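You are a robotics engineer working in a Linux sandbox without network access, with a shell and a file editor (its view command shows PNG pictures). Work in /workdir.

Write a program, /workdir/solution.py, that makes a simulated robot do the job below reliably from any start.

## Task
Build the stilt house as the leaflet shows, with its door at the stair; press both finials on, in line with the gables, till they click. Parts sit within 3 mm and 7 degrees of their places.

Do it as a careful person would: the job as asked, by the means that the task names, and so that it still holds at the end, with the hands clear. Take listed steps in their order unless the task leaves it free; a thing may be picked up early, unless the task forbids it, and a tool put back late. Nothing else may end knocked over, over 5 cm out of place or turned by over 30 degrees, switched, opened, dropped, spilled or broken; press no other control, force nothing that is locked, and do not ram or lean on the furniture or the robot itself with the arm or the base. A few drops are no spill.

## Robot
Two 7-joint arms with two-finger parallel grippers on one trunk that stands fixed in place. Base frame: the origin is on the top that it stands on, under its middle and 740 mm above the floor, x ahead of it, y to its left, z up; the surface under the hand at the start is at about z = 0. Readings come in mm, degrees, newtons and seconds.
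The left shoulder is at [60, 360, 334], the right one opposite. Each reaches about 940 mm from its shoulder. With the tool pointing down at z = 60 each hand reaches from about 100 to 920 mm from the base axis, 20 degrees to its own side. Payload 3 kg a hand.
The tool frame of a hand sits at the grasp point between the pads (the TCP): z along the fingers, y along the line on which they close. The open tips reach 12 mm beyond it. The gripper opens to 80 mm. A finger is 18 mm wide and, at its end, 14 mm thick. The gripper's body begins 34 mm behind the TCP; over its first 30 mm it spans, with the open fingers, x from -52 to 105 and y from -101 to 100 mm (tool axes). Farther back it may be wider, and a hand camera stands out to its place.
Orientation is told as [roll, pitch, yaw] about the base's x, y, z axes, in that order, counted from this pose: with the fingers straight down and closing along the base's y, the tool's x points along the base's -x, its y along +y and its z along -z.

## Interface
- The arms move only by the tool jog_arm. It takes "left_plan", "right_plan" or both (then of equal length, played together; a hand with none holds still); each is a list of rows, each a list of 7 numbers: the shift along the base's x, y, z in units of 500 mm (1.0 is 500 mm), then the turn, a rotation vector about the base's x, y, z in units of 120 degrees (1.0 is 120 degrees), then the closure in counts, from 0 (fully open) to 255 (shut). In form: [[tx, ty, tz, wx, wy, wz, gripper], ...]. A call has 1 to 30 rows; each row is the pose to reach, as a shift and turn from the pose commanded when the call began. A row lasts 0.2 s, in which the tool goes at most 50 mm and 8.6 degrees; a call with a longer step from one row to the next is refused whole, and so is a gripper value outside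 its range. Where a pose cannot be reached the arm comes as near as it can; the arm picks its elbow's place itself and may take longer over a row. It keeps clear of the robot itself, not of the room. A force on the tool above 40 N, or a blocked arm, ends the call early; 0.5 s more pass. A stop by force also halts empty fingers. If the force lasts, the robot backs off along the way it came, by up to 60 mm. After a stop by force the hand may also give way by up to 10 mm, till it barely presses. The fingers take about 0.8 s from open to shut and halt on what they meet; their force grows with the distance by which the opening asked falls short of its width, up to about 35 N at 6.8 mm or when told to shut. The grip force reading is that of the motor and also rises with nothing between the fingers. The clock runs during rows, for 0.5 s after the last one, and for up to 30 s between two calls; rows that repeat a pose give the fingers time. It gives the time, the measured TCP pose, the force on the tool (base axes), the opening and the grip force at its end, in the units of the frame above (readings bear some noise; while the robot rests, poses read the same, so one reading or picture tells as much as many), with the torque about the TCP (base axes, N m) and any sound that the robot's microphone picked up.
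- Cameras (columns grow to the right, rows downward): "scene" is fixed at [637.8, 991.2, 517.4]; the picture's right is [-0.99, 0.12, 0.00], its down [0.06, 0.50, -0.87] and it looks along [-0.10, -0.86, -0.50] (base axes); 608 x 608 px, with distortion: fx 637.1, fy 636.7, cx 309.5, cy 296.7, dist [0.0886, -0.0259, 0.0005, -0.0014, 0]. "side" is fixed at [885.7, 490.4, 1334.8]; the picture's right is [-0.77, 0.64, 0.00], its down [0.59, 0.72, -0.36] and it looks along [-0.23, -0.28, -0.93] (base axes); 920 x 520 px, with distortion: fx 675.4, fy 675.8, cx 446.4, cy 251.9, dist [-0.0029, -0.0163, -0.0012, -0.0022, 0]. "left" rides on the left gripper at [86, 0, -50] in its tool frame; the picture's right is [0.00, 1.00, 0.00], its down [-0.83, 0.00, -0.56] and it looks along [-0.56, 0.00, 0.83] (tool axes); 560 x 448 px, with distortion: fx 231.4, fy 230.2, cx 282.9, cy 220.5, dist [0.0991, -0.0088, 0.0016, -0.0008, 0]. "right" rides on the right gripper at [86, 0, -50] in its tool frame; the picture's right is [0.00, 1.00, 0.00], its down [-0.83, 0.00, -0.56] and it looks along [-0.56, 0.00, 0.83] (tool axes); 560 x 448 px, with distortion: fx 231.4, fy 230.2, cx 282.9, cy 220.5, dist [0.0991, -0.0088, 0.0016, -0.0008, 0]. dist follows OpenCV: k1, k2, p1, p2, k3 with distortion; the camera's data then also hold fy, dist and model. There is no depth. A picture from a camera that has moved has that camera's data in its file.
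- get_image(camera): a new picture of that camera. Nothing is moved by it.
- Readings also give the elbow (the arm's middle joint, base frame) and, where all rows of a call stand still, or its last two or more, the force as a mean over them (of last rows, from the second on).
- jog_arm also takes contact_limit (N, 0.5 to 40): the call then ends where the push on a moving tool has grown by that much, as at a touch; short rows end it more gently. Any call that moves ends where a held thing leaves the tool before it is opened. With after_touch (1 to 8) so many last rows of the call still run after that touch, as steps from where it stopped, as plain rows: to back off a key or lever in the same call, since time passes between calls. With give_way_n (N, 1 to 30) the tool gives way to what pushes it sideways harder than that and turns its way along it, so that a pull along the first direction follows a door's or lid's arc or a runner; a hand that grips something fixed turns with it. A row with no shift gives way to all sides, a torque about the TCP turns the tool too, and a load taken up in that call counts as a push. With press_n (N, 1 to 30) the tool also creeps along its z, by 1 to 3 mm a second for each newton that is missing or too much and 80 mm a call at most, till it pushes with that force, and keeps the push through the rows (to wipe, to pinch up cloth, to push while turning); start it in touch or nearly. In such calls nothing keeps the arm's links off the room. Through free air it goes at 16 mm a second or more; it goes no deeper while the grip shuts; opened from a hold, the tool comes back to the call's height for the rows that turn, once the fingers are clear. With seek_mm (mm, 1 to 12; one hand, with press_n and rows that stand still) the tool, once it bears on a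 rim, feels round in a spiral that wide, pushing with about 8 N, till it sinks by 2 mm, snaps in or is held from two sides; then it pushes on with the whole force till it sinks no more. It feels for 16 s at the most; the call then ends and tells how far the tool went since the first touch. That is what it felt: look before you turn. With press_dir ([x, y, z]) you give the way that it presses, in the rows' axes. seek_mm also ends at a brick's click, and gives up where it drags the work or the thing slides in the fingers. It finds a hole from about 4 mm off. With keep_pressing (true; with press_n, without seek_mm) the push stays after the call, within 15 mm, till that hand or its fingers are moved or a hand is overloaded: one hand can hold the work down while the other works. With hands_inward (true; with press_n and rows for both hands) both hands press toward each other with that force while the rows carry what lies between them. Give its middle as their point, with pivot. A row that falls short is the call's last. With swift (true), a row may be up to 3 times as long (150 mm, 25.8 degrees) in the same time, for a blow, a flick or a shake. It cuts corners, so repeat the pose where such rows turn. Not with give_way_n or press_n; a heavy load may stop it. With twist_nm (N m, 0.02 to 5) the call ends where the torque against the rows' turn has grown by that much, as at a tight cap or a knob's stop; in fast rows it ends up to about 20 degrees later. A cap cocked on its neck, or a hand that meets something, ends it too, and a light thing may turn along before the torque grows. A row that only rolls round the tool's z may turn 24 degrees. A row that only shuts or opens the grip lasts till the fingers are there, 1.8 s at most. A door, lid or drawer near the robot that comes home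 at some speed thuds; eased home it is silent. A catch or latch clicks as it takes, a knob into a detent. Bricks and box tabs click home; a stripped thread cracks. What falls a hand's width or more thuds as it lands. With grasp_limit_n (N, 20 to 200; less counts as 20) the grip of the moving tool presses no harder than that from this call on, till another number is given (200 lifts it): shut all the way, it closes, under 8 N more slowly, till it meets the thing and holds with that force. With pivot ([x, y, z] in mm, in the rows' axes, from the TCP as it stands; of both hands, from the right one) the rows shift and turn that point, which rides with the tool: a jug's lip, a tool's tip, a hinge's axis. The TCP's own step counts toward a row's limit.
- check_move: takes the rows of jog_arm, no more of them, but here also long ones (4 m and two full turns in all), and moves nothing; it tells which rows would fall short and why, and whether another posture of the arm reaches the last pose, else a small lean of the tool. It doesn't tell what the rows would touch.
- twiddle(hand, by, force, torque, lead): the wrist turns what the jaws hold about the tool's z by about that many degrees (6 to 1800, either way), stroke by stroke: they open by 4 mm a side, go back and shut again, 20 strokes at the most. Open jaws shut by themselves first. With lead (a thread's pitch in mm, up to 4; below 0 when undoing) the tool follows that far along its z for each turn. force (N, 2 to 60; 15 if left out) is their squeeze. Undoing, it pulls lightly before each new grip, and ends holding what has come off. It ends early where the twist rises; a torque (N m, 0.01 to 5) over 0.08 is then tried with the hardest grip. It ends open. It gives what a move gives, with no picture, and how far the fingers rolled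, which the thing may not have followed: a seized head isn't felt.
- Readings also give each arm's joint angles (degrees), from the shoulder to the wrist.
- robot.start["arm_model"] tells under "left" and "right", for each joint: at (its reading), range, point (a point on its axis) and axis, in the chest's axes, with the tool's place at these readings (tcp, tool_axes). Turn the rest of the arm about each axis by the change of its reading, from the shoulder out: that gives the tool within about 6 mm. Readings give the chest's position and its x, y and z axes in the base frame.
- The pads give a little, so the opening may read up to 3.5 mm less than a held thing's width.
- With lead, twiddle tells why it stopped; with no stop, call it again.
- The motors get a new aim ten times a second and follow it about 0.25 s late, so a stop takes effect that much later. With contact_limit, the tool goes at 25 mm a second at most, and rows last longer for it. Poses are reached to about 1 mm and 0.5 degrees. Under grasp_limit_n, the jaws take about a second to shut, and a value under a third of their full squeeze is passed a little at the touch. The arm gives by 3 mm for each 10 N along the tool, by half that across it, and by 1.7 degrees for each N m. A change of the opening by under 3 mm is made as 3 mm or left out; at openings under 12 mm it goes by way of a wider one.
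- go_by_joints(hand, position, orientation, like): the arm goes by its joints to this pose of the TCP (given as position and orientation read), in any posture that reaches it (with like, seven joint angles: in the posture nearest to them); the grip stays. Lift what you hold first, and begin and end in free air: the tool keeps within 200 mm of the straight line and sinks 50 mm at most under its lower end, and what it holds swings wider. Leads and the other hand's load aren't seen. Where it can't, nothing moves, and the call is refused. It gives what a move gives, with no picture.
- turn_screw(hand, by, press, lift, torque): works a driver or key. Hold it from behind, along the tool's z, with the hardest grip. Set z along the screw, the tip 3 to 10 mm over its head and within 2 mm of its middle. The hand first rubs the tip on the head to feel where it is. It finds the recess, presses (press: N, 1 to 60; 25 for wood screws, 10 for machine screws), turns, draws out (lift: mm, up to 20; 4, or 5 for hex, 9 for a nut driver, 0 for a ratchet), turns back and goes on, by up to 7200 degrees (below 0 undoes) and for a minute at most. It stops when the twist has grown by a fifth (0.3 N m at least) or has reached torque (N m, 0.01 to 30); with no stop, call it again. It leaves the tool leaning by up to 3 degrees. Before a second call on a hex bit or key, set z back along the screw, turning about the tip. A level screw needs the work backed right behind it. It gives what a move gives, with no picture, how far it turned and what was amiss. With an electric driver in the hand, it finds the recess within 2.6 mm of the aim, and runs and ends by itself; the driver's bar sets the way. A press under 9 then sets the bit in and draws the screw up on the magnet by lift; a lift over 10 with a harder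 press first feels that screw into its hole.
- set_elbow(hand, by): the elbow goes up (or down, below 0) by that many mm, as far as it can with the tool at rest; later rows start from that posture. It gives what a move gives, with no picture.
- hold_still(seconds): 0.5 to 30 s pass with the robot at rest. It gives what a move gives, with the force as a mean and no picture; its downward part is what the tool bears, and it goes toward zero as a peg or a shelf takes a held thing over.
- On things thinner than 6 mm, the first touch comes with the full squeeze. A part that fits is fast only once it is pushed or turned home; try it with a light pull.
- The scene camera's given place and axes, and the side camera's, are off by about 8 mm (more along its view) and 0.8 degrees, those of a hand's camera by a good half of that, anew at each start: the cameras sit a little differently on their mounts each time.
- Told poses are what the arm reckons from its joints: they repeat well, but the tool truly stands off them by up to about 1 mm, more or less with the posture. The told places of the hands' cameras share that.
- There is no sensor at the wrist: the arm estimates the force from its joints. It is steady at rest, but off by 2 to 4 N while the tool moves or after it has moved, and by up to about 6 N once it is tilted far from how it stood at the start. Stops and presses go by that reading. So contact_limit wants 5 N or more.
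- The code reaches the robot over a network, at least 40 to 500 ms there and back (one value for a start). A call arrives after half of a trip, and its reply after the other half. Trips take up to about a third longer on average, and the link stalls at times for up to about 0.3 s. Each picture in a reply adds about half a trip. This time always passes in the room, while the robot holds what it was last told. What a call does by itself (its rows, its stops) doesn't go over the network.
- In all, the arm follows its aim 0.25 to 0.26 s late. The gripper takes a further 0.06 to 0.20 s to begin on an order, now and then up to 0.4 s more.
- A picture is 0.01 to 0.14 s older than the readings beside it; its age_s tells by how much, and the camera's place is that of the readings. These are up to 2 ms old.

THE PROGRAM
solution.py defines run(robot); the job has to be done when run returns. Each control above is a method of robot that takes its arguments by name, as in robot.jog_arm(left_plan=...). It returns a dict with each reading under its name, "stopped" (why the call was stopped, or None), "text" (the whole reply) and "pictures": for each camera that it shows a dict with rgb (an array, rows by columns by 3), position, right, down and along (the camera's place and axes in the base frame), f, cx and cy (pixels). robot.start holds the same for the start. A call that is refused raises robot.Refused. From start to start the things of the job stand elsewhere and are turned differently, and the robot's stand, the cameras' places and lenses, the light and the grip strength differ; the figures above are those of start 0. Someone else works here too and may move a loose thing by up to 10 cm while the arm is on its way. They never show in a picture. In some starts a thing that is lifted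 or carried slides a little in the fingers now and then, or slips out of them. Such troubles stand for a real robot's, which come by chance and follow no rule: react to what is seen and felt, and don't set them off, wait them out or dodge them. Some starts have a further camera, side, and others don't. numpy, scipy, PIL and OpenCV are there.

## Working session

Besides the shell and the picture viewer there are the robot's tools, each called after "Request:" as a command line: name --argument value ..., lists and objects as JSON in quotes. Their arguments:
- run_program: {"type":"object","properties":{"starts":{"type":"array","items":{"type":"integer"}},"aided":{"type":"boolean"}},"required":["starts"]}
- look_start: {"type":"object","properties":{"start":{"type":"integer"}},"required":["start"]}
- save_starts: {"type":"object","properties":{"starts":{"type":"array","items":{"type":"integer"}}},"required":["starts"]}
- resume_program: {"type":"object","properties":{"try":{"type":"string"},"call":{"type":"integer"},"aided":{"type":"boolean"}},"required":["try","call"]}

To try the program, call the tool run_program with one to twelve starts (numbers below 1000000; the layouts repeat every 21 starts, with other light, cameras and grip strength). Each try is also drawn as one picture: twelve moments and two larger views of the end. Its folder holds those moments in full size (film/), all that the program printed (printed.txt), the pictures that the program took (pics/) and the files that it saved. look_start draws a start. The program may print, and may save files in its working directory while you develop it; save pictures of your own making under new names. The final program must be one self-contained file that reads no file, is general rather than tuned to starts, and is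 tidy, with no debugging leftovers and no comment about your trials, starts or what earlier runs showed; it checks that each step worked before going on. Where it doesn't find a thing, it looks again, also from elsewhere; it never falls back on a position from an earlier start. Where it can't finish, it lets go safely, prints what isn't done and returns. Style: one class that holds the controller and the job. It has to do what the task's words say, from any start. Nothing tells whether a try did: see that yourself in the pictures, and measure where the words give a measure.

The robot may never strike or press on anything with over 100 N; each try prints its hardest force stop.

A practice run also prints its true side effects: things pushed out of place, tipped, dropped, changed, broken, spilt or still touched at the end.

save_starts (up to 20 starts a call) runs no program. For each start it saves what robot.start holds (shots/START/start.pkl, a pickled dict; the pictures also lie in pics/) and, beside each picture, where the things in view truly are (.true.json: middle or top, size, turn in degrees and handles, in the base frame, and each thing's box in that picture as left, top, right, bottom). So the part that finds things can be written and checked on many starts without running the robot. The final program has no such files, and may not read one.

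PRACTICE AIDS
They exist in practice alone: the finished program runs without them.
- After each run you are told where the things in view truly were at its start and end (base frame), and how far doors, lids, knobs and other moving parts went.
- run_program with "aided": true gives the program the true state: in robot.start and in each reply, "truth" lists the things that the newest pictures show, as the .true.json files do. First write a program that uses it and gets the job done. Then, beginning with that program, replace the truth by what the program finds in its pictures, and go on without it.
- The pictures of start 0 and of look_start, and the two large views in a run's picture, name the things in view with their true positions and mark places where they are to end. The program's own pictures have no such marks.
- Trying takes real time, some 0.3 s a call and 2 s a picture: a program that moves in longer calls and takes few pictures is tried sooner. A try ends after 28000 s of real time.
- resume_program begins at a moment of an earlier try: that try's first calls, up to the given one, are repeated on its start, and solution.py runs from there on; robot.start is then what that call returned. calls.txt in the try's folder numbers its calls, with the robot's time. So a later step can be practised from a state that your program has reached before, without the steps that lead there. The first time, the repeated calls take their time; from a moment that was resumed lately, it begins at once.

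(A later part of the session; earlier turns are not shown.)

```bash
cd /workdir && python - <<'E'
import sys; sys.path.insert(0,'dev')
from ed import *
method('p91','measure_load','''
    def search_load(self, arm, views, slack):
        """Seeks a held part in the plane of the pads, more widely if it has slid. Tells its merit."""
        for shift, turn, count in ((5, 6, 1500), (14, 18, 6000), (4, 5, 1500)):
            start, slide = arm.load.pose, self.spread((shift, 0.3, shift), (0.5, turn, 0.5), arm.tool)
            merit = self.search_about(arm.load, views, arm.tool, slide, slack, count)
            if merit > 0.6 and self.travelled(arm.load, start) < 2:
                break
        return merit

    def measure_load(self, arm, views, base=None):
        """Measures how a part sits in the fingers, and where the part that is to bear it is.

        Tells whether the part is made out, and how far it has slid.
        """
        load, start = arm.load, arm.load.pose
        slack = self.spread((1.5, 0.5, 1.5), (0.7, 2, 0.7), arm.tool)
        plain = self.search_load(arm, views, slack) > self.LEAST_MERIT
        if not plain:
            load.pose = start
        groups = [([load], slack)]
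        if base:
            groups.append(([base], self.spread((0.4, 0.4, 0.3), (0.1, 0.1, 0.3))))
        if base and base is not self.board:
            groups.append((self.without(self.house(), [base]), self.spread(0.2, 0.05)))
        self.fit(views, groups, (3, 2, 1.5, 1.5))
        arm.grasp = inv(arm.tool) @ load.pose
        return plain, self.travelled(load, start)
''')
sub('p5','''    def lowest(self, thing):''','''    def travelled(self, thing, start):
        """How far any corner of a thing is from where it was at an earlier pose."""
        return norm(self.carry(thing.pose, thing.shape.corners) - self.carry(start, thing.shape.corners), axis=1).max()

    def lowest(self, thing):''')
method('p91','lower','''
    def lower(self, arm, goal, entry):
        """Lowers a held part into its place. Tells how far above it the part has stopped."""
        tool = goal @ inv(arm.grasp)
        self.glide(arm, self.raised(tool, entry + 2), 5)
        self.glide(arm, self.raised(tool, -0.8), 1.5, contact_limit=8)
        return arm.tool[2, 3] - tool[2, 3]
''')
method('p91','insert','''
    def bring_over(self, arm, seat, twin):
        """Carries a held part high over its seat, and looks at it from new sides till it is plain."""
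        thing, watcher = arm.load, self.other(arm)
        for _ in range(3):
            access = self.way_in(thing, self.home(seat) @ twin)
            self.travel(arm, access.top)
            self.post_watcher(thing, access, seat.entry + 7)
            plain, slide = self.measure_load(arm, self.both_views(arm), seat.base)
            if plain and slide < 5:
                break
            watcher.vain.append(watcher.tool)

    def hover(self, arm, seat, twin):
        """Holds a part just over its seat and measures both there. Returns the stances for going in."""
        access = self.way_in(arm.load, self.home(seat) @ twin)
        for _ in range(3):
            self.glide(arm, self.raised(access.low.tool, seat.entry + 7), 15)
            _, slide = self.measure_load(arm, self.both_views(arm), seat.base)
            access = self.way_in(arm.load, self.home(seat) @ twin)
            if slide < 4:
                break
        return access

    def insert(self, arm, seat, twin):
        """Sets a held part into its seat. If it bears on a rim, it is lifted and tried a little aside."""
        thing = arm.load
        self.bring_over(arm, seat, twin)
        for along, across in self.NUDGES:
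            access = self.hover(arm, seat, twin)
            x, y = self.unit(access.low.tool[:2, 1])
            goal = self.home(seat) @ twin
            aim = self.moved(goal, (along * y + across * x, across * y - along * x, 0))
            if self.lower(arm, aim, seat.entry) < 0.35 * seat.entry:
                self.release(arm, access)
                thing.pose = goal
                return
        arm.vain.append(arm.tool)
        self.lift(arm, 30)
        raise RuntimeError(f"the {thing.kind} does not go in")
''')
sub('p0','''    LEAST_MERIT''','''    # How far aside of its aim a part is set in at each try: along the pads and across them.
    NUDGES = ((0, 0), (0, 0), (0.9, 0), (-0.9, 0), (0, 0.7), (0, -0.7), (1.8, 0), (-1.8, 0))
    LEAST_MERIT''')
sub('p92','''        self.travel(plan.arm, plan.place.top)
        seat.clicked = False''','''        seat.clicked = False''')
sub('p91','''    def lose(self''','''    @staticmethod
    def home(seat):
        return seat.base.pose @ seat.pose

    def lose(self''')
method('p91','settle','''
    def settle(self, thing):
        """Notes the seat that a part sits in. One that bears others takes on the seat's sides."""
        thing.seat = next((seat for seat in self.seats if seat.kind == thing.kind and self.sits(thing, seat)), None)
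        if thing.seat and any(seat.base is thing for seat in self.seats):
            thing.pose = thing.pose @ self.nearest_twin(thing, thing.seat)

    def nearest_twin(self, thing, seat):
        """The turn that leaves a part looking the same and brings it most in line with a seat."""
        return min(thing.shape.twins, key=lambda twin: abs(self.twist(self.home(seat), thing.pose @ twin)))
''')
sub('p91','''        home = roof.seat.base.pose @ roof.seat.pose
''','''        home = self.home(roof.seat)
''')
sub('p91','''        seen = inv(seat.base.pose @ seat.pose) @ thing.pose
        loose = seat.kind == "finial" and not seat.clicked
        turn = min(abs(self.twist(twin, seen)) for twin in thing.shape.twins)
''','''        seen = inv(self.home(seat)) @ thing.pose @ self.nearest_twin(thing, seat)
        loose, turn = seat.kind == "finial" and not seat.clicked, abs(self.twist(np.eye(4), seen))
''')
sub('p91','''        home = seat.base.pose @ seat.pose
        twin = min(finial.shape.twins, key=lambda each: abs(self.twist(finial.pose, home @ each)))
        plan = self.plan_move(finial, [home @ twin], grasps)''','''        twin = self.nearest_twin(finial, seat)
        plan = self.plan_move(finial, [self.home(seat) @ twin], grasps)''')
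sub('p91','self.twist(finial.pose, seat.base.pose @ seat.pose @ twin)','self.twist(finial.pose, self.home(seat) @ twin)')
sub('p91','finial.pose = seat.base.pose @ seat.pose @ twin','finial.pose = self.home(seat) @ twin')
sub('p92','[seat.base.pose @ seat.pose @ twin for','[self.home(seat) @ twin for')
sub('p91','''        self.set_opening(taker, plan.taking.near.opening)
''','''        self.park(taker)
        self.set_opening(taker, plan.taking.near.opening)
''')
sub('p8','''                worth = self.watch_worth(stance, worker, thing)
                posts.append((worth * (1.5 if stance is watcher else 1), stance))''','''                tried = any(norm((stance.tool - vain)[:, 3]) < 130 for vain in watcher.vain[-2:])
                favour = 0.2 if tried else 1.5 if stance is watcher else 1
                posts.append((favour * self.watch_worth(stance, worker, thing), stance))''')
method('p7','load_gap','''
    def load_gap(self, shape, pose, things):
        """How far a carried part is from things and the table, less the way that it may slide."""
        box, slide = np.array([[shape.middle - shape.half, shape.middle + shape.half]]), min(0.4 * shape.radius, 20)
        return min(self.carry(pose, shape.corners)[:, 2].min(), self.box_gap(box, pose, things, 25 + slide)) - slide
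''')
E
grep -n "room_at" src/*; sed -i 's/def l(arm,goal,entry,\*a):/def l(arm,goal,entry):/; s/return lower(arm,goal,entry,\*a)/return lower(arm,goal,entry)/' dev/fake.py
export OMP_NUM_THREADS=1 OPENBLAS_NUM_THREADS=1; timeout 400 python dev/lb.py 2 0 1 2; cat > /tmp/t1.py <<'E'
import sys; sys.path.insert(0,'/workdir/dev')
from lb import *
for run,call in (('start19',220),('start11',300),('start18',404),('start11',340),('start10',377)):
  for k in range(3):
    b,V,t=load(get(run,call)); arm=b.holder(t); p0=t.pose; b.random=np.random.default_rng(k)
    r=b.measure_load(arm,V)
    print(run,call,r,round(b.merit(t,V),2),b.difference(inv(arm.tool)@p0,inv(arm.tool)@t.pose))
E
python /tmp/t1.py
```

```text
src/p8_plan.py:35:    def room_at(self, thing, pose, grasp, slacks, least):
src/p8_plan.py:132:                    tightness, opening = self.once(known, key, self.room_at, thing, pose, grasp, slacks,
mode 0 n 130 wrong 1 cpu 0.59
  door wall 9 [0.39 0.42 0.61] | 0
  finial 13 [0.56 0.6  0.71] | 0
  floor 9 [0.71 0.73 0.78] | 0
  gable 16 [0.46 0.5  0.7 ] | 0
  jar 9 [0.46 0.46 0.51] | 0
  roof 9 [0.63 0.64 0.68] | 0
  stair 8 [0.44 0.47 0.61] | 10:280 s0 m0.49 e3; 1
  stilt 47 [0.58 0.63 0.7 ] | 0
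  window wall 9 [0.48 0.54 0.76] | 0
mode 1 n 130 wrong 17 cpu 1.01
  door wall 7 [0.52 0.59 0.7 ] | 14:202 s15 m0.50 e3; 19:201 s25 m0.45 e3; 2
  finial 13 [0.46 0.61 0.7 ] | 0
  floor 9 [0.72 0.73 0.78] | 0
  gable 13 [0.47 0.52 0.71] | t3:238 s17 m0.62 e3; 10:211 s6 m0.44 e5; t6:234 s26 m0.33 e26; 3
  jar 9 [0.38 0.41 0.48] | 0
  roof 8 [0.63 0.63 0.68] | t6:350 s19 m0.68 e3; 1
  stair 3 [0.48 0.5  0.55] | 10:280 s17 m0.44 e25; 14:319 s13 m0.45 e33; 18:427 s19 m0.42 e6; 20:336 s19 m0.51 e7; 20:344 s13 m0.46 e4; t6:291 s14 m0.54 e5; 6
  stilt 43 [0.59 0.66 0.7 ] | 10:79 s5 m0.60 e3; 14:128 s15 m0.38 e13; 19:55 s10 m0.56 e3; t6:124 s9 m0.65 e3; 4
  window wall 8 [0.47 0.53 0.77] | 19:178 s31 m0.59 e3; 1
mode 2 n 130 wrong 20 cpu 1.07
  door wall 6 [0.6  0.63 0.7 ] | 14:202 s15 m0.46 e3; 18:195 s18 m0.41 e41; 19:201 s25 m0.38 e18; 3
  finial 13 [0.56 0.61 0.7 ] | 0
  floor 9 [0.72 0.73 0.77] | 0
  gable 12 [0.6  0.66 0.73] | 10:211 s6 m0.45 e7; 14:224 s6 m0.44 e4; 14:270 s31 m0.54 e3; t6:234 s26 m0.32 e28; 4
  jar 6 [0.4  0.43 0.5 ] | 14:294 s3 m0.31 e12; 18:260 s10 m0.36 e5; 20:298 s9 m0.37 e9; 3
  roof 8 [0.63 0.65 0.68] | t6:350 s19 m0.69 e3; 1
  stair 4 [0.49 0.51 0.57] | 10:280 s17 m0.43 e26; 18:427 s19 m0.45 e8; 20:336 s19 m0.38 e28; 20:344 s13 m0.51 e6; t6:291 s14 m0.53 e5; 5
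  stilt 43 [0.54 0.65 0.7 ] | 11:102 s17 m0.56 e4; 10:79 s5 m0.59 e3; 11:107 s3 m0.56 e3; t6:124 s9 m0.65 e3; 4
  window wall 9 [0.46 0.5  0.75] | 0
start19 220 (np.True_, np.float64(70.7161401078187)) 0.57 (array([-52.49,  -1.16,  17.67]), array([  0.95, -33.37,   0.2 ]))
start19 220 (np.True_, np.float64(72.32330974017188)) 0.55 (array([-53.56,  -1.18,  17.93]), array([  0.99, -34.29,   0.2 ]))
start19 220 (np.True_, np.float64(70.62075453162856)) 0.57 (array([-52.41,  -1.15,  17.65]), array([  0.95, -33.36,   0.2 ]))
start11 300 (np.True_, np.float64(7.286469233232462)) 0.5 (array([ 4.67,  1.21, -0.41]), array([-0.92,  7.38, -1.41]))
start11 300 (np.True_, np.float64(7.8243284601199345)) 0.48 (array([ 5.31,  0.64, -1.33]), array([-0.18,  6.92, -0.48]))
start11 300 (np.True_, np.float64(7.877976653897089)) 0.48 (array([ 5.3 ,  0.78, -1.32]), array([-0.27,  6.93, -0.68]))
start18 404 (np.True_, np.float64(0.9449677355635238)) 0.46 (array([-0.51, -0.23,  0.16]), array([0.42, 0.59, 0.17]))
start18 404 (np.True_, np.float64(16.154200543920002)) 0.71 (array([-15.68,  -0.59,   1.35]), array([0.7 , 0.45, 0.58]))
start18 404 (np.True_, np.float64(0.9449677355635238)) 0.46 (array([-0.51, -0.23,  0.16]), array([0.42, 0.59, 0.17]))
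start11 340 (np.True_, np.float64(15.817605478370059)) 0.61 (array([-13.  ,   0.32,  -3.09]), array([-0.09,  4.03,  0.09]))
start11 340 (np.True_, np.float64(15.838852096300842)) 0.62 (array([-13.04,   0.34,  -3.07]), array([-0.12,  4.02,  0.05]))
start11 340 (np.True_, np.float64(2.1096575170012057)) 0.33 (array([1.33, 0.22, 0.06]), array([0.41, 1.93, 0.64]))
start10 377 (np.False_, np.float64(0.3158055732714471)) 0.09 (array([ 0.03, -0.09, -0.01]), array([-0.04,  0.52,  0.02]))
start10 377 (np.False_, np.float64(0.3158055732714471)) 0.09 (array([ 0.03, -0.09, -0.01]), array([-0.04,  0.52,  0.02]))
start10 377 (np.False_, np.float64(0.3158055732714471)) 0.09 (array([ 0.03, -0.09, -0.01]), array([-0.04,  0.52,  0.02]))
```

```bash
cd /workdir && python - <<'E'
import sys; sys.path.insert(0,'dev')
from ed import *
sub('p91','((5, 6, 1500), (14, 18, 6000), (4, 5, 1500))','((4, 5, 1200), (12, 5, 5000), (16, 20, 6000), (4, 5, 1200))')
sub('p8','''            return best[0] + 25, best[1]''','''            return best[0] + self.FAIR_COST, best[1]''')
sub('p8','''"""A cost for how tight it is to come down on a part at a pose, and the best opening."""''','''"""A cost for how tight and how blind it is to come down on a part at a pose, and the best opening."""''')
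E
export OMP_NUM_THREADS=1 OPENBLAS_NUM_THREADS=1; timeout 400 python dev/lb.py 2 1;  python /tmp/t1.py | cut -c1-70 | grep "start1[18]"
```

```text
mode 1 n 130 wrong 11 cpu 1.09
  door wall 8 [0.39 0.43 0.67] | 19:201 s25 m0.44 e3; 1
  finial 13 [0.42 0.61 0.71] | 0
  floor 9 [0.72 0.73 0.77] | 0
  gable 14 [0.48 0.51 0.7 ] | 18:217 s4 m0.71 e3; t6:234 s26 m0.33 e26; 2
  jar 9 [0.4  0.43 0.51] | 0
  roof 8 [0.63 0.63 0.68] | t6:350 s19 m0.68 e3; 1
  stair 4 [0.49 0.5  0.62] | 10:280 s17 m0.46 e19; 14:319 s13 m0.47 e35; 20:336 s19 m0.48 e12; 20:344 s13 m0.45 e4; t6:299 s9 m0.54 e5; 5
  stilt 46 [0.58 0.64 0.7 ] | 10:79 s5 m0.60 e3; 1
  window wall 8 [0.51 0.53 0.77] | 19:178 s31 m0.62 e3; 1
start11 300 (np.True_, np.float64(3.905467370601653)) 0.65 (array([-0.
start11 300 (np.True_, np.float64(7.749815360112315)) 0.48 (array([ 5.
start11 300 (np.True_, np.float64(11.232092904983705)) 0.53 (array([ 9
start18 404 (np.True_, np.float64(0.9324640614910352)) 0.47 (array([-0
start18 404 (np.True_, np.float64(16.16021166319005)) 0.71 (array([-15
start18 404 (np.True_, np.float64(16.162354523884023)) 0.71 (array([-1
start11 340 (np.True_, np.float64(30.953613974292367)) 0.52 (array([-2
start11 340 (np.True_, np.float64(15.80698328114566)) 0.61 (array([-12
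start11 340 (np.True_, np.float64(31.055201369832716)) 0.52 (array([-2
```

```bash
cd /workdir && dev/ff.sh > /tmp/ff1.txt; cut -c1-420 /tmp/ff1.txt
```

```text
0 29s 490s r19 p5 door r 0/0 c31 g8 v142/429; jar l 20/20 c32 g7 v164/65; stai l 20/20 c61 g4 v70/22; fini l 40/50 c93 v169/77; fini l 0/0 c2; fini l 20/20 c32 v240/44 ASIDE; fini l 20/70 c97 v212/82; fini l 0/0 c3
1 27s 559s r32 p7 door r 0/0 c23 g8 v142/427; gabl l 0/0 c18 v115/216; jar l 20/20 c32 g7 v164/94; stai l 20/20 c61 g4 v70/89; fini l 40/50 c92 v172/80; fini l 0/0 c0; fini l 40/50 c93 v169/81; fini l 0/0 c1
2 22s 464s r20 p2 door r 0/0 c31 g8 v142/426; jar l 20/20 c37 g7 v151/33; stai l 20/20 c61 g4 v162/55; fini l 40/50 c92 v171/75; fini l 0/0 c2; fini l 40/50 c91 v171/83; fini l 0/0 c5
3 26s 500s r22 p6 wind l 0/0 c31 g6 v141/357; door l 0/0 c21 g8 v141/386; gabl l 0/0 c11 v115/253; gabl l 0/0 c11 v115/211; jar l 20/20 c34 g7 v164/82; stai l 20/20 c65 g4 v70/123; fini l 20/70 c99 v211/36; fini l 0/0 c0; fini l 40/50 c90 v172/82; fini l 0/0 c0
4 26s 513s r28 p3 wind l 10/10 c33 v120/395; door l 0/0 c27 g8 v141/441; gabl l 0/0 c20 v115/183; gabl l 0/0 c20 v115/205; jar l 40/40 c86 g5 v151/30; stai l 20/20 c60 g4 v70/136; fini l 20/70 c110 g6 v209/92; fini l 0/0 c2; fini l 40/50 c93 v169/80; fini l 0/0 c3
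5 24s 492s r23 p3 door r 0/0 c21 g8 v141/443; jar l 20/20 c34 g7 v164/79; stai l 20/20 c60 g4 v70/137; fini l 40/50 c94 v169/80; fini l 0/0 c1; fini l 40/50 c92 v172/79; fini l 0/0 c0
6 21s 473s r24 p3 door r 0/0 c29 g8 v142/442; jar l 20/20 c78 g2 v164/42; stai l 20/20 c62 g4 v70/40; fini l 40/50 c93 v169/77; fini l 0/0 c2; fini l 30/60 c103 g6 v177/82; fini l 0/0 c5
7 28s 552s r27 p8 wind l 10/10 c35 v120/414; door r 0/0 c25 g8 v145/431; gabl l 0/0 c19 v115/211; jar l 20/20 c35 g7 v164/60; stai l 30/30 c80 g4 v269/119; fini l 20/70 c97 v211/75; fini l 0/0 c1; fini l 20/70 c95 v211/87; fini l 0/0 c1
8 30s 540s r28 p5 door r 0/0 c28 g8 v141/438; gabl l 0/0 c19 v115/222; jar l 20/20 c33 g7 v164/61; stai l 30/30 c79 g4 v269/59; fini l 40/50 c90 v169/79; fini l 0/0 c1; fini l 30/30 c89 v207/34 ASIDE; fini l 40/50 c94 g8 v169/58; fini l 0/0 c2
9 25s 501s r23 p7 door r 0/0 c25 g8 v141/389; gabl l 0/0 c18 v115/201; jar l 20/20 c36 g7 v164/81; stai l 20/20 c61 g4 v70/118; fini l 40/50 c93 g8 v169/78; fini l 0/0 c1; fini l 40/50 c91 v172/77; fini l 0/0 c0
10 34s 599s r35 p8 wind l 10/10 c33 v120/409; door r 0/0 c26 g8 v104/385; jar l 20/20 c52 g5 v164/65; stai l 20/20 c63 g4 v70/158; fini l 10/10 c14 v249/52 ASIDE; fini l 20/70 c110 g6 v210/83; fini l 0/0 c3; fini l 50/50 c405 g2 v170/73 ASIDE; fini l 40/50 c92 v172/81; fini l 0/0 c4
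11 25s 520s r23 p3 wind l 10/10 c33 v120/380; door r 0/0 c26 g8 v145/388; jar l 20/20 c33 g7 v164/72; stai l 10/10 c20 g8 v341/54 ASIDE; stai l 20/20 c63 g4 v70/137; fini l 20/70 c112 g5 v209/34; fini l 0/0 c5; fini l 40/50 c93 v169/77; fini l 0/0 c2
12 33s 563s r31 p6 door r 0/0 c28 g8 v140/392; gabl l 0/0 c18 v115/216; jar l 20/20 c31 g7 v164/103; stai l 20/20 c62 g5 v70/108; fini l 40/50 c91 v172/76; fini l 0/0 c0; fini l 10/10 c14 v249/48 ASIDE; fini l 20/70 c96 v212/0; fini l 0/0 c0
13 34s 530s r24 p5 door r 0/0 c26 g8 v142/430; gabl l 0/0 c18 v115/218; jar l 20/20 c34 g7 v164/71; stai l 20/20 c59 g4 v70/140; fini l 40/50 c93 v169/80; fini l 0/0 c1; fini l 40/40 c141 g4 v200/47 ASIDE; fini l 40/50 c91 v172/78; fini l 0/0 c0
14 22s 497s r23 p4 wind l 10/10 c33 v121/352; door l 0/0 c26 g8 v141/433; jar l 20/20 c52 g5 v164/54; stai l 40/40 c103 g4 v186/79; fini l 20/70 c100 g7 v210/62; fini l 0/0 c3; fini l 40/50 c92 v169/85; fini l 0/0 c2
15 26s 495s r23 p5 wind l 10/10 c35 g8 v120/385; door r 0/0 c24 g8 v141/386; jar l 30/30 c68 g6 v142/70; stai l 20/20 c58 g5 v70/158; fini l 40/50 c91 g8 v169/83; fini l 0/0 c5; fini l 40/50 c92 v169/78; fini l 0/0 c2
16 22s 515s r23 p2 door l 0/0 c27 g8 v141/424; jar l 30/30 c64 g5 v145/61; stai l 0/0 c71 v264/0 ASIDE; stai l 20/20 c61 g4 v70/27; fini l 40/50 c92 v169/77; fini l 0/0 c2; fini l 20/20 c38 g8 v111/46 ASIDE; fini l 40/50 c91 g8 v169/80; fini l 0/0 c5
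17 26s 526s r28 p2 door r 0/0 c29 g8 v104/436; jar l 20/20 c32 g7 v164/36; stai l 10/10 c23 g7 v341/176 ASIDE; stai l 20/20 c60 g5 v72/37; fini l 40/50 c92 v169/78; fini l 0/0 c3; fini l 10/80 c129 g5 v174/94; fini l 0/0 c2
18 30s 517s r23 p5 wind l 10/10 c35 g8 v121/378; door r 0/0 c24 g8 v145/388; jar l 20/20 c35 g7 v164/73; stai l 20/20 c63 g4 v49/138; fini l 20/70 c115 g5 v182/80; fini l 0/0 c5; fini l 30/30 c51 v228/93 ASIDE; fini l 20/70 c94 v213/89; fini l 0/0 c3
19 26s 527s r19 p7 wind l 10/10 c26 v120/402; door l 0/0 c19 g8 v141/446; gabl l 0/0 c12 v115/211; gabl l 0/0 c17 v109/254; jar l 20/20 c35 g7 v164/62; stai l 20/20 c62 g4 v70/161; fini l 40/50 c91 g8 v169/88; fini l 0/0 c5; fini l 45/45 c265 v160/36 ASIDE; fini l 40/50 c92 v169/81; fini l 0/0 c2
20 22s 530s r26 p7 door r 0/0 c25 g8 v141/425; gabl l 0/0 c19 v115/204; jar l 20/20 c35 g7 v163/78; stai l 20/20 c58 g4 v70/150; fini l 40/50 c92 v169/76; fini l 0/0 c1; fini l 40/50 c91 v172/74; fini l 0/0 c0
```

```bash
cd /workdir && python - <<'E'
import sys; sys.path.insert(0,'dev')
from ed import *
sub('p8','''        if best[1] and self.free_share(self.carry(tool, self.CAMERA_PLACE),
                                       self.middle(part)[None], things)[0] < 1:
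            return best[0] + self.FAIR_COST, best[1]
        return best
''','''        cost, opening = best
        if opening:
            camera = self.carry(self.raised(tool, 12), self.CAMERA_PLACE)
            points = self.carry(self.raised(pose, 12), thing.shape.skin[:40, :3])
            cost += 300 * max(0, np.mean(self.free_share(camera, points, things) < 1) - 0.15)
        return cost, opening
''')
E
dev/ff.sh > /tmp/ff1.txt; sed 's/; fini.*//; s/^\([0-9]* [0-9]*s\).*jar/\1 jar/' /tmp/ff1.txt; grep -c FAIL /tmp/ff1.txt;  grep -c '!' /tmp/ff1.txt
```

```text
0 30s jar l 20/20 c32 g7 v164/65; stai l 50/50 c129 g4 v200/70
1 29s jar l 20/20 c32 g7 v164/94; stai l 40/40 c140 g5 v186/97
2 21s jar l 20/20 c37 g7 v151/33; stai l 30/30 c81 g4 v270/58
3 27s jar l 20/20 c34 g7 v164/82; stai l 40/40 c132 g4 v169/113
4 28s jar l 40/40 c86 g5 v151/30; stai l 40/40 c108 g4 v168/92
5 26s jar l 20/20 c34 g7 v164/79; stai l 30/30 c83 g4 v269/118
6 23s jar l 20/20 c78 g2 v164/42; stai l 30/30 c81 g4 v269/59
7 31s jar l 20/20 c35 g7 v164/60; stai l 30/30 c80 g4 v269/119
8 31s jar l 20/20 c33 g7 v164/61; stai l 30/30 c79 g4 v269/59
9 28s jar l 20/20 c36 g7 v164/81; stai l 30/30 c82 g4 v269/124
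10 40s jar l 20/20 c52 g5 v164/65; stai l 0/0 c1 v355/0 ASIDE; stai l 40/40 c107 g4 v169/95
11 32s jar l 20/20 c33 g7 v164/72; stai l 10/10 c21 g8 v341/52 ASIDE; stai l 40/40 c107 g4 v169/101
12 31s jar l 20/20 c31 g7 v164/103; stai l 40/40 c108 g4 v169/87
13 32s jar l 20/20 c34 g7 v164/71; stai l 40/40 c104 g4 v168/115
14 23s jar l 20/20 c52 g5 v164/54; stai l 40/40 c118 g4 v186/79
15 27s jar l 30/30 c68 g6 v142/70; stai l 40/40 c104 g4 v169/88
16 24s jar l 30/30 c64 g5 v145/61; stai l 0/0 c71 v264/0 ASIDE; stai l 40/40 c107 g4 v168/41
17 29s jar l 20/20 c32 g7 v164/36; stai l 10/10 c23 g7 v341/97 ASIDE; stai l 40/40 c116 g5 v242/68
18 35s jar l 20/20 c35 g7 v164/73; stai l 0/0 c1 v355/0 ASIDE; stai l 40/40 c107 g4 v169/100
19 33s jar l 20/20 c35 g7 v164/62; stai l 40/40 c107 g4 v168/94
20 25s jar l 20/20 c35 g7 v163/78; stai l 40/40 c106 g4 v168/114
0
0
```

```bash
cd /workdir
sed -i 's/^wrap(.jog., lambda s, r, c, arm, poses, \*\*k: .seek_mm.*$//' dev/logs.py; sed -i "s/print(f' \[{s.robot.n}\] load m{m:.2f}\/{s.m:.2f}'/print(f' [{s.robot.n}] load m{m:.2f}\/{s.m:.2f} s{r[1]:.0f}'/" dev/logs.py; dev/build.sh dev ""
```

```text
(no output)
```

Request:
run_program --starts '[73,74,81,82,69,64,66,75]'

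```text
start 73: the program ran to its end; ended at 822 s after 474 calls; force stops 0; side effects: none; picture: runs/021_start73/film.png
truly, at the start (base frame, mm): garden board middle [504.0, 81.0, 9.0], turned -6.0 degrees; stilt middle [542.0, -245.0, 42.0], turned 90.0 degrees; stilt middle [494.0, -245.0, 42.0], turned 90.0 degrees; stilt middle [446.0, -245.0, 42.0], turned 90.0 degrees; stilt middle [398.0, -245.0, 42.0], turned 90.0 degrees; house floor middle [618.0, 364.0, 18.0], turned -66.0 degrees; window wall middle [508.0, -110.0, 37.0], turned 90.0 degrees; door wall middle [563.0, -110.0, 37.0], turned 90.0 degrees; gable middle [453.0, -110.0, 58.0], turned 90.0 degrees; gable middle [398.0, -110.0, 58.0], turned 90.0 degrees; tiled stair middle [514.0, 527.0, 29.0], turned -100.0 degrees; model jar middle [303.0, 562.0, 17.0], turned 26.0 degrees; house roof middle [436.0, 314.0, 45.0], turned 90.0 degrees; crossed finial middle [250.0, 318.0, 8.0], turned 12.0 degrees; crossed finial middle [338.0, 406.0, 8.0], turned 176.0 degrees; leaflet middle [230.0, 62.0, 133.0], turned 94.0 degrees
truly, at the end (base frame, mm): garden board middle [504.0, 81.0, 9.0], turned -6.0 degrees; stilt middle [465.0, 130.0, 42.0], turned 84.0 degrees; stilt middle [553.0, 121.0, 41.0], turned -96.0 degrees; stilt middle [460.0, 88.0, 42.0], turned 174.0 degrees; stilt middle [548.0, 78.0, 42.0], turned 174.0 degrees; house floor middle [507.0, 104.0, 84.0], turned -6.0 degrees; window wall middle [511.0, 140.0, 95.0], turned 174.0 degrees; door wall middle [503.0, 69.0, 95.0], turned -6.0 degrees; gable middle [448.0, 110.0, 116.0], turned 84.0 degrees; gable middle [566.0, 97.0, 116.0], turned 84.0 degrees; tiled stair middle [499.0, 28.0, 42.0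], turned -6.0 degrees; model jar middle [544.0, 15.0, 30.0], turned -174.0 degrees; house roof middle [508.0, 104.0, 151.0], turned 174.0 degrees; crossed finial middle [565.0, 97.0, 207.0], turned 20.0 degrees; crossed finial middle [452.0, 110.0, 205.0], turned 173.0 degrees
Trying again: the finial has slid too far in the fingers.
Trying again: the finial has left the fingers.
Not done, since the finial is not found again. Not in place: finial.
END clock 822 cpu 124 real 973 calls 474
MISHAPS [('finial', 2)] OPEN ['finial']

start 74: the program ran to its end; ended at 782 s after 442 calls; force stops 0; side effects: none; picture: runs/021_start74/film.png
truly, at the start (base frame, mm): garden board middle [476.0, 80.0, 9.0], turned 4.0 degrees; stilt middle [592.0, -245.0, 42.0], turned 90.0 degrees; stilt middle [544.0, -245.0, 42.0], turned 90.0 degrees; stilt middle [496.0, -245.0, 42.0], turned 90.0 degrees; stilt middle [448.0, -245.0, 42.0], turned 90.0 degrees; house floor middle [665.0, 295.0, 18.0], turned 105.0 degrees; window wall middle [558.0, -110.0, 37.0], turned 90.0 degrees; door wall middle [613.0, -110.0, 37.0], turned 90.0 degrees; gable middle [503.0, -110.0, 58.0], turned 90.0 degrees; gable middle [448.0, -110.0, 58.0], turned 90.0 degrees; tiled stair middle [327.0, 483.0, 29.0], turned -99.0 degrees; model jar middle [527.0, 483.0, 17.0], turned 164.0 degrees; house roof middle [464.0, 323.0, 45.0], turned 118.0 degrees; crossed finial middle [613.0, 546.0, 8.0], turned 166.0 degrees; crossed finial middle [498.0, 558.0, 8.0], turned 85.0 degrees; leaflet middle [260.0, 173.0, 133.0], turned 91.0 degrees
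truly, at the end (base frame, mm): garden board middle [477.0, 79.0, 9.0], turned 4.0 degrees; stilt middle [429.0, 119.0, 42.0], turned -86.0 degrees; stilt middle [517.0, 126.0, 41.0], turned 94.0 degrees; stilt middle [432.0, 78.0, 42.0], turned -176.0 degrees; stilt middle [520.0, 84.0, 42.0], turned -176.0 degrees; house floor middle [475.0, 102.0, 84.0], turned -176.0 degrees; window wall middle [472.0, 138.0, 95.0], turned -176.0 degrees; door wall middle [478.0, 67.0, 95.0], turned 4.0 degrees; gable middle [415.0, 97.0, 116.0], turned 94.0 degrees; gable middle [534.0, 107.0, 116.0], turned 94.0 degrees; tiled stair middle [481.0, 26.0, 42.0], turned 4.0 degrees; model jar middle [528.0, 20.0, 30.0], turned -70.0 degrees; house roof middle [475.0, 102.0, 151.0], turned -176.0 degrees; crossed finial middle [419.0, 98.0, 205.0], turned 5.0 degrees; crossed finial middle [532.0, 106.0, 205.0], turned 4.0 degrees; leaflet middle [260.0, 173.0, 133.0], turned 91.0 degrees
END clock 782 cpu 102 real 952 calls 442
MISHAPS [] OPEN []

start 81: the program ran to its end; ended at 522 s after 386 calls; force stops 0; side effects: hut steps is still touched; picture: runs/021_start81/film.png
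truly, at the start (base frame, mm): garden board middle [486.0, 65.0, 9.0], turned 3.0 degrees; stilt middle [592.0, -245.0, 42.0], turned 90.0 degrees; stilt middle [544.0, -245.0, 42.0], turned 90.0 degrees; stilt middle [496.0, -245.0, 42.0], turned 90.0 degrees; stilt middle [448.0, -245.0, 42.0], turned 90.0 degrees; house floor middle [541.0, 288.0, 18.0], turned -34.0 degrees; window wall middle [558.0, -110.0, 37.0], turned 90.0 degrees; door wall middle [613.0, -110.0, 37.0], turned 90.0 degrees; gable middle [503.0, -110.0, 58.0], turned 90.0 degrees; gable middle [448.0, -110.0, 58.0], turned 90.0 degrees; tiled stair middle [482.0, 536.0, 29.0], turned -102.0 degrees; model jar middle [407.0, 294.0, 17.0], turned 41.0 degrees; house roof middle [624.0, 500.0, 45.0], turned -65.0 degrees; crossed finial middle [337.0, 382.0, 8.0], turned -103.0 degrees; crossed finial middle [260.0, 453.0, 8.0], turned -148.0 degrees; leaflet middle [265.0, 39.0, 133.0], turned 91.0 degrees
truly, at the end (base frame, mm): garden board middle [486.0, 65.0, 9.0], turned 3.0 degrees; stilt middle [440.0, 107.0, 42.0], turned 93.0 degrees; stilt middle [528.0, 112.0, 42.0], turned 94.0 degrees; stilt middle [443.0, 65.0, 42.0], turned 3.0 degrees; stilt middle [530.0, 70.0, 42.0], turned -177.0 degrees; house floor middle [486.0, 88.0, 84.0], turned 3.0 degrees; window wall middle [483.0, 123.0, 95.0], turned -177.0 degrees; door wall middle [488.0, 53.0, 95.0], turned 3.0 degrees; gable middle [426.0, 85.0, 116.0], turned 93.0 degrees; gable middle [545.0, 92.0, 116.0], turned 93.0 degrees; tiled stair middle [516.0, 207.0, 229.0], turned -59.0 degrees; model jar middle [537.0, 6.0, 30.0], turned -117.0 degrees; house roof middle [624.0, 500.0, 45.0], turned -65.0 degrees;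 crossed finial middle [337.0, 382.0, 8.0], turned -103.0 degrees; crossed finial middle [260.0, 453.0, 8.0], turned -148.0 degrees; leaflet middle [265.0, 39.0, 133.0], turned 91.0 degrees
Trying again: the left hand finds no way.
Trying again: the left hand finds no way.
Trying again: the left hand finds no way.
Trying again: the left hand finds no way.
Trying again: the left hand finds no way.
Trying again: the left hand finds no way.
Trying again: the left hand finds no way.
Not done, since the left hand finds no way. Not in place: stair, roof, finial, finial.
END clock 522 cpu 86 real 663 calls 320
MISHAPS [('stair', 8)] OPEN ['stair', 'roof', 'finial', 'finial']

start 82: the program ran to its end; ended at 872 s after 486 calls; force stops 0; side effects: none; picture: runs/021_start82/film.png
truly, at the start (base frame, mm): garden board middle [452.0, 136.0, 9.0], turned 11.0 degrees; stilt middle [492.0, -195.0, 42.0], turned 90.0 degrees; stilt middle [444.0, -195.0, 42.0], turned 90.0 degrees; stilt middle [396.0, -195.0, 42.0], turned 90.0 degrees; stilt middle [348.0, -195.0, 42.0], turned 90.0 degrees; house floor middle [513.0, 345.0, 18.0], turned 96.0 degrees; window wall middle [458.0, -60.0, 37.0], turned 90.0 degrees; door wall middle [513.0, -60.0, 37.0], turned 90.0 degrees; gable middle [403.0, -60.0, 58.0], turned 90.0 degrees; gable middle [348.0, -60.0, 58.0], turned 90.0 degrees; tiled stair middle [547.0, 595.0, 29.0], turned -131.0 degrees; model jar middle [167.0, 576.0, 17.0], turned -120.0 degrees; house roof middle [369.0, 382.0, 45.0], turned -102.0 degrees; crossed finial middle [499.0, 507.0, 8.0], turned -16.0 degrees; crossed finial middle [222.0, 344.0, 8.0], turned 18.0 degrees
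truly, at the end (base frame, mm): garden board middle [453.0, 135.0, 9.0], turned 11.0 degrees; stilt middle [401.0, 170.0, 42.0], turned -79.0 degrees; stilt middle [488.0, 187.0, 41.0], turned 101.0 degrees; stilt middle [409.0, 129.0, 42.0], turned -169.0 degrees; stilt middle [496.0, 146.0, 42.0], turned -169.0 degrees; house floor middle [449.0, 158.0, 84.0], turned -169.0 degrees; window wall middle [442.0, 193.0, 95.0], turned -169.0 degrees; door wall middle [456.0, 123.0, 95.0], turned -169.0 degrees; gable middle [391.0, 147.0, 116.0], turned 101.0 degrees; gable middle [508.0, 169.0, 116.0], turned 101.0 degrees; tiled stair middle [463.0, 83.0, 42.0], turned 11.0 degrees; model jar middle [511.0, 84.0, 30.0], turned 83.0 degrees; house roof middle [450.0, 158.0, 151.0], turned -169.0 degrees; crossed finial middle [394.0, 147.0, 205.0], turned -169.0 degrees; crossed finial middle [506.0, 169.0, 205.0], turned 11.0 degrees
Trying again: the stair is not where it was.
Trying again: the finial is not where it was.
END clock 872 cpu 116 real 1047 calls 486
MISHAPS [('stair', 1), ('finial', 1)] OPEN []

start 69: the program ran to its end; ended at 696 s after 455 calls; force stops 0; side effects: none; picture: runs/021_start69/film.png
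truly, at the start (base frame, mm): garden board middle [586.0, 79.0, 9.0], turned -169.0 degrees; stilt middle [592.0, -245.0, 42.0], turned 90.0 degrees; stilt middle [544.0, -245.0, 42.0], turned 90.0 degrees; stilt middle [496.0, -245.0, 42.0], turned 90.0 degrees; stilt middle [448.0, -245.0, 42.0], turned 90.0 degrees; house floor middle [684.0, 516.0, 18.0], turned -82.0 degrees; window wall middle [558.0, -110.0, 37.0], turned 90.0 degrees; door wall middle [613.0, -110.0, 37.0], turned 90.0 degrees; gable middle [503.0, -110.0, 58.0], turned 90.0 degrees; gable middle [448.0, -110.0, 58.0], turned 90.0 degrees; tiled stair middle [528.0, 481.0, 29.0], turned -158.0 degrees; model jar middle [514.0, 418.0, 17.0], turned 89.0 degrees; house roof middle [464.0, 290.0, 45.0], turned -177.0 degrees; crossed finial middle [422.0, 17.0, 8.0], turned -169.0 degrees; crossed finial middle [611.0, 390.0, 8.0], turned -107.0 degrees
truly, at the end (base frame, mm): garden board middle [586.0, 80.0, 9.0], turned -169.0 degrees; stilt middle [638.0, 45.0, 41.0], turned 101.0 degrees; stilt middle [552.0, 28.0, 42.0], turned 101.0 degrees; stilt middle [630.0, 86.0, 42.0], turned -169.0 degrees; stilt middle [543.0, 69.0, 41.0], turned -169.0 degrees; house floor middle [591.0, 57.0, 84.0], turned 11.0 degrees; window wall middle [598.0, 22.0, 95.0], turned 11.0 degrees; door wall middle [585.0, 92.0, 95.0], turned 11.0 degrees; gable middle [649.0, 68.0, 116.0], turned 101.0 degrees; gable middle [532.0, 46.0, 116.0], turned 101.0 degrees; tiled stair middle [576.0, 132.0, 42.0], turned -169.0 degrees; model jar middle [528.0, 131.0, 30.0], turned 121.0 degrees; house roof middle [591.0, 57.0, 151.0], turned -169.0 degrees; crossed finial middle [535.0, 47.0, 205.0], turned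 -169.0 degrees; crossed finial middle [647.0, 68.0, 205.0], turned 10.0 degrees
Trying again: the finial is not felt where it was seen.
END clock 696 cpu 104 real 873 calls 455
MISHAPS [('finial', 1)] OPEN []

start 64: the program ran to its end; ended at 720 s after 435 calls; force stops 0; side effects: none; picture: runs/021_start64/film.png
truly, at the start (base frame, mm): garden board middle [519.0, 75.0, 9.0], turned -91.0 degrees; stilt middle [592.0, -245.0, 42.0], turned 90.0 degrees; stilt middle [544.0, -245.0, 42.0], turned 90.0 degrees; stilt middle [496.0, -245.0, 42.0], turned 90.0 degrees; stilt middle [448.0, -245.0, 42.0], turned 90.0 degrees; house floor middle [644.0, 275.0, 18.0], turned -1.0 degrees; window wall middle [558.0, -110.0, 37.0], turned 90.0 degrees; door wall middle [613.0, -110.0, 37.0], turned 90.0 degrees; gable middle [503.0, -110.0, 58.0], turned 90.0 degrees; gable middle [448.0, -110.0, 58.0], turned 90.0 degrees; tiled stair middle [446.0, 569.0, 29.0], turned 52.0 degrees; model jar middle [324.0, 386.0, 17.0], turned -50.0 degrees; house roof middle [464.0, 355.0, 45.0], turned 79.0 degrees; crossed finial middle [638.0, 508.0, 8.0], turned 103.0 degrees; crossed finial middle [324.0, 461.0, 8.0], turned -37.0 degrees; leaflet middle [236.0, -10.0, 133.0], turned 104.0 degrees
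truly, at the end (base frame, mm): garden board middle [520.0, 75.0, 9.0], turned -91.0 degrees; stilt middle [565.0, 118.0, 42.0], turned -91.0 degrees; stilt middle [563.0, 30.0, 41.0], turned 89.0 degrees; stilt middle [522.0, 119.0, 42.0], turned 89.0 degrees; stilt middle [521.0, 31.0, 42.0], turned 89.0 degrees; house floor middle [543.0, 75.0, 84.0], turned -91.0 degrees; window wall middle [579.0, 74.0, 95.0], turned 89.0 degrees; door wall middle [507.0, 75.0, 95.0], turned 89.0 degrees; gable middle [544.0, 133.0, 116.0], turned 179.0 degrees; gable middle [543.0, 14.0, 116.0], turned -1.0 degrees; tiled stair middle [466.0, 75.0, 42.0], turned -91.0 degrees; model jar middle [457.0, 28.0, 30.0], turned -2.0 degrees; house roof middle [543.0, 73.0, 151.0], turned -91.0 degrees; crossed finial middle [544.0, 130.0, 205.0], turned 90.0 degrees; crossed finial middle [543.0, 16.0, 205.0], turned -91.0 degrees
Trying again: the finial has slid too far in the fingers.
END clock 720 cpu 103 real 896 calls 435
MISHAPS [('finial', 1)] OPEN []

start 66: the program ran to its end; ended at 748 s after 380 calls; force stops 0; side effects: hut steps is still touched; picture: runs/021_start66/film.png
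truly, at the start (base frame, mm): garden board middle [603.0, 128.0, 9.0], turned 84.0 degrees; stilt middle [592.0, -195.0, 42.0], turned 90.0 degrees; stilt middle [544.0, -195.0, 42.0], turned 90.0 degrees; stilt middle [496.0, -195.0, 42.0], turned 90.0 degrees; stilt middle [448.0, -195.0, 42.0], turned 90.0 degrees; house floor middle [551.0, 334.0, 18.0], turned -14.0 degrees; window wall middle [558.0, -60.0, 37.0], turned 90.0 degrees; door wall middle [613.0, -60.0, 37.0], turned 90.0 degrees; gable middle [503.0, -60.0, 58.0], turned 90.0 degrees; gable middle [448.0, -60.0, 58.0], turned 90.0 degrees; tiled stair middle [382.0, 311.0, 29.0], turned 20.0 degrees; model jar middle [481.0, 495.0, 17.0], turned -77.0 degrees; house roof middle [630.0, 564.0, 45.0], turned -63.0 degrees; crossed finial middle [366.0, 497.0, 8.0], turned -11.0 degrees; crossed finial middle [382.0, 195.0, 8.0], turned -4.0 degrees; leaflet middle [220.0, 58.0, 133.0], turned 83.0 degrees
truly, at the end (base frame, mm): garden board middle [603.0, 128.0, 9.0], turned 83.0 degrees; stilt middle [554.0, 90.0, 42.0], turned 83.0 degrees; stilt middle [564.0, 177.0, 42.0], turned 84.0 degrees; stilt middle [596.0, 85.0, 42.0], turned 83.0 degrees; stilt middle [606.0, 173.0, 42.0], turned -97.0 degrees; house floor middle [581.0, 131.0, 84.0], turned -97.0 degrees; window wall middle [545.0, 135.0, 95.0], turned 83.0 degrees; door wall middle [616.0, 127.0, 95.0], turned 84.0 degrees; gable middle [574.0, 72.0, 116.0], turned 174.0 degrees; gable middle [587.0, 190.0, 116.0], turned 174.0 degrees; tiled stair middle [470.0, 440.0, 311.0], turned -90.0 degrees; model jar middle [670.0, 168.0, 30.0], turned 129.0 degrees; house roof middle [630.0, 564.0, 45.0], turned -63.0 degrees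; crossed finial middle [366.0, 497.0, 8.0], turned -11.0 degrees; crossed finial middle [382.0, 195.0, 8.0], turned -4.0 degrees
Trying again: the window wall has left the fingers.
Trying again: the stair has slid too far in the fingers.
Trying again: the stair cannot be gripped.
Not done, since the stair is not found again. Not in place: stair, roof, finial, finial.
END clock 748 cpu 98 real 919 calls 380
MISHAPS [('window wall', 1), ('stair', 5)] OPEN ['stair', 'roof', 'finial', 'finial']

start 75: the program ran to its end; ended at 720 s after 463 calls; force stops 0; side effects: none; picture: runs/021_start75/film.png
truly, at the start (base frame, mm): garden board middle [561.0, 109.0, 9.0], turned -83.0 degrees; stilt middle [592.0, -245.0, 42.0], turned 90.0 degrees; stilt middle [544.0, -245.0, 42.0], turned 90.0 degrees; stilt middle [496.0, -245.0, 42.0], turned 90.0 degrees; stilt middle [448.0, -245.0, 42.0], turned 90.0 degrees; house floor middle [649.0, 366.0, 18.0], turned -20.0 degrees; window wall middle [558.0, -110.0, 37.0], turned 90.0 degrees; door wall middle [613.0, -110.0, 37.0], turned 90.0 degrees; gable middle [503.0, -110.0, 58.0], turned 90.0 degrees; gable middle [448.0, -110.0, 58.0], turned 90.0 degrees; tiled stair middle [673.0, 577.0, 29.0], turned -141.0 degrees; model jar middle [547.0, 532.0, 17.0], turned -144.0 degrees; house roof middle [464.0, 315.0, 45.0], turned 89.0 degrees; crossed finial middle [260.0, 480.0, 8.0], turned -63.0 degrees; crossed finial middle [329.0, 377.0, 8.0], turned -157.0 degrees; leaflet middle [207.0, 30.0, 133.0], turned 97.0 degrees
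truly, at the end (base frame, mm): garden board middle [562.0, 109.0, 9.0], turned -83.0 degrees; stilt middle [600.0, 159.0, 41.0], turned 97.0 degrees; stilt middle [611.0, 71.0, 42.0], turned 97.0 degrees; stilt middle [558.0, 153.0, 42.0], turned 97.0 degrees; stilt middle [569.0, 65.0, 41.0], turned 97.0 degrees; house floor middle [585.0, 112.0, 84.0], turned -83.0 degrees; window wall middle [620.0, 117.0, 95.0], turned 97.0 degrees; door wall middle [549.0, 108.0, 95.0], turned 97.0 degrees; gable middle [577.0, 171.0, 116.0], turned -173.0 degrees; gable middle [592.0, 53.0, 116.0], turned 7.0 degrees; tiled stair middle [509.0, 103.0, 42.0], turned -83.0 degrees; model jar middle [507.0, 55.0, 30.0], turned -142.0 degrees; house roof middle [585.0, 112.0, 151.0], turned -83.0 degrees; crossed finial middle [578.0, 169.0, 205.0], turned 97.0 degrees; crossed finial middle [592.0, 56.0, 205.0], turned -83.0 degrees
Trying again: the finial is not where it was.
END clock 720 cpu 107 real 899 calls 463
MISHAPS [('finial', 1)] OPEN []
```

```bash
cd /workdir && F='grep -v stopped=stopped.in'; echo 73; grep -A60 -m1 "== finial 13" runs/021_start73/log.txt | $F | cut -c1-170 | head -40; echo 81;  grep -A16 -m1 "== stair" runs/021_start81/log.txt | $F | cut -c1-170; echo 66; grep -A24 -m1 "== stair" runs/021_start66/log.txt | $F | cut -c1-170
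```

```text
73
== finial 13 @call 424 t=716
 plan left c409 w37.8 lean 50/50 open 58/54
 [429] confirm m0.76 [-0.4 -0.7  0. ] [-0.  -0.   0.3]
 [435] load m0.68/0.65 s4 [-1.4 -0.4  3.2] [ 4.3 -4.5 -2.6] base None vis [133]
Trying again: the finial has slid too far in the fingers.
== finial 13 @call 435 t=738
 [441] load m0.62/0.62 s3 [ 2.4 -0.5 -1. ] [ 0.7  2.9 -1.1] base [ 0.2 -0.1  0. ] [-0. -0. -0.] vis [141, 89]
 [444] load m0.64/0.65 s1 [-0.   0.2  0.1] [-0.2  0.5  0. ] base [ 0.1 -0.1  0. ] [-0.   0.  -0.1] vis [142, 95]
 [446] MISS finial by lose m0.65 at [565.7  99.4 210.6] held
Trying again: the finial has left the fingers.
   find level=True 0.00 None
   find level=False 0.31 (array([572.,  85.,  88.]), [0.1, 0.97, 0.22])
  [457] best place finial m0.31 views 3 [571.8  84.8  88.1] [0.1, 0.97, 0.22]
   find level=True 0.36 (array([559.,  90.,  88.]), [-0.19, 0.96, 0.22])
   find level=False 0.00 None
  [459] best place finial m0.36 views 3 [559.3  90.4  88.1] [-0.19, 0.96, 0.22]
   find level=True 0.00 None
   find level=False 0.00 None
  [465] best place finial m0.06 views 6 [560.   91.7  19.4] [0.07, -0.13, 0.99]
   find level=True 0.44 (array([-172.,  593.,   17.]), [-0.01, -0.01, 1.0])
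   find level=False 0.00 None
  [471] best place finial m0.44 views 9 [-172.5  592.6   17.2] [-0.01, -0.01, 1.0]
   find level=True 0.00 None
   find level=False 0.00 None
  [471] best place finial m0.00 views 3 [-172.5  592.6   17.2] [-0.01, -0.01, 1.0]
Not done, since the finial is not found again. Not in place: finial.
END clock 822 cpu 124 real 973 calls 474
MISHAPS [('finial', 2)] OPEN ['finial']
81
== stair 10 @call 268 t=407
 plan left c1 w32 lean 0/0 open 52/48
 [274] confirm m0.65 [-0.2 -0.3  0.5] [ 0. -0. -0.]
 [280] load m0.78/0.78 s0 [0.2 0.3 0.4] [-0.   0.1  0. ] base None vis [301]
 lower 2.9 F [-2.2 -2.6 -0.1] off [0.5 0.1 2.9]
 put down [480. 390.   0.]
 plan left c150 w32 lean 20/20 open 52/38
 [290] confirm m0.67 [ 0.6 -0.3  0.4] [ 0.  -0.  -0.5]
Trying again: the left hand finds no way.
== stair 10 @call 302 t=479
Trying again: the left hand finds no way.
== stair 10 @call 305 t=485
Trying again: the left hand finds no way.
== stair 10 @call 307 t=490
Trying again: the left hand finds no way.
== stair 10 @call 309 t=495
66
== stair 10 @call 313 t=580
 plan left c25 w32 lean 10/10 open 52/48
 [318] confirm m0.72 [ 0.5 -0.2  0.2] [0.  0.  0.3]
 [324] load m0.85/0.82 s1 [-0.8  0.2 -0.7] [ 0.2 -0.3  0.7] base None vis [143]
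 lower 2.4 F [0.6 0.7 0.5] off [1.2 0.2 2.4]
 put down [510. 450.   0.]
 plan left c89 w32 lean 30/30 open 52/38
 [333] confirm m0.71 [ 0.4 -0.7  0.5] [0.  0.  0.5]
 [340] load m0.74/0.77 s1 [-0.1  0.9 -0.5] [ 0.1 -0.1  0. ] base [-0.2  0.2 -0.1] [ 0.  -0.  -0.2] vis [258, 143]
 [343] load m0.36/0.32 s48 [ -2.3   0.7 -44.6] [-0.2  8.4 -0.2] base [ 0.  -0.2 -0. ] [ 0.  -0.   0.1] vis [103, 48]
Trying again: the stair has slid too far in the fingers.
== stair 10 @call 343 t=647
 [343] MISS stair by lose m0.32 at [671.8 120.2  93.9] held
Trying again: the stair cannot be gripped.
   find level=True 0.19 (array([653.,   2.,  28.]), [0.0, 0.0, 1.0])
   find level=False 0.00 None
  [355] best place stair m0.19 views 3 [653.2   1.6  28.4] [0.0, 0.0, 1.0]
   find level=True 0.28 (array([ 606., -127.,   29.]), [-0.0, -0.0, 1.0])
   find level=False 0.33 (array([382., 213.,  50.]), [0.31, -0.79, -0.53])
  [363] best place stair m0.33 views 6 [382.4 213.   50. ] [0.31, -0.79, -0.53]
   find level=True 0.20 (array([383., 213.,  50.]), [0.3, -0.79, -0.53])
   find level=False 0.20 (array([363., 195.,  62.]), [0.01, 0.67, -0.74])
  [369] best place stair m0.20 views 5 [362.7 195.1  62.3] [0.01, 0.67, -0.74]
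   find level=True 0.24 (array([  81., -516.,   28.]), [-0.0, -0.0, 1.0])
```

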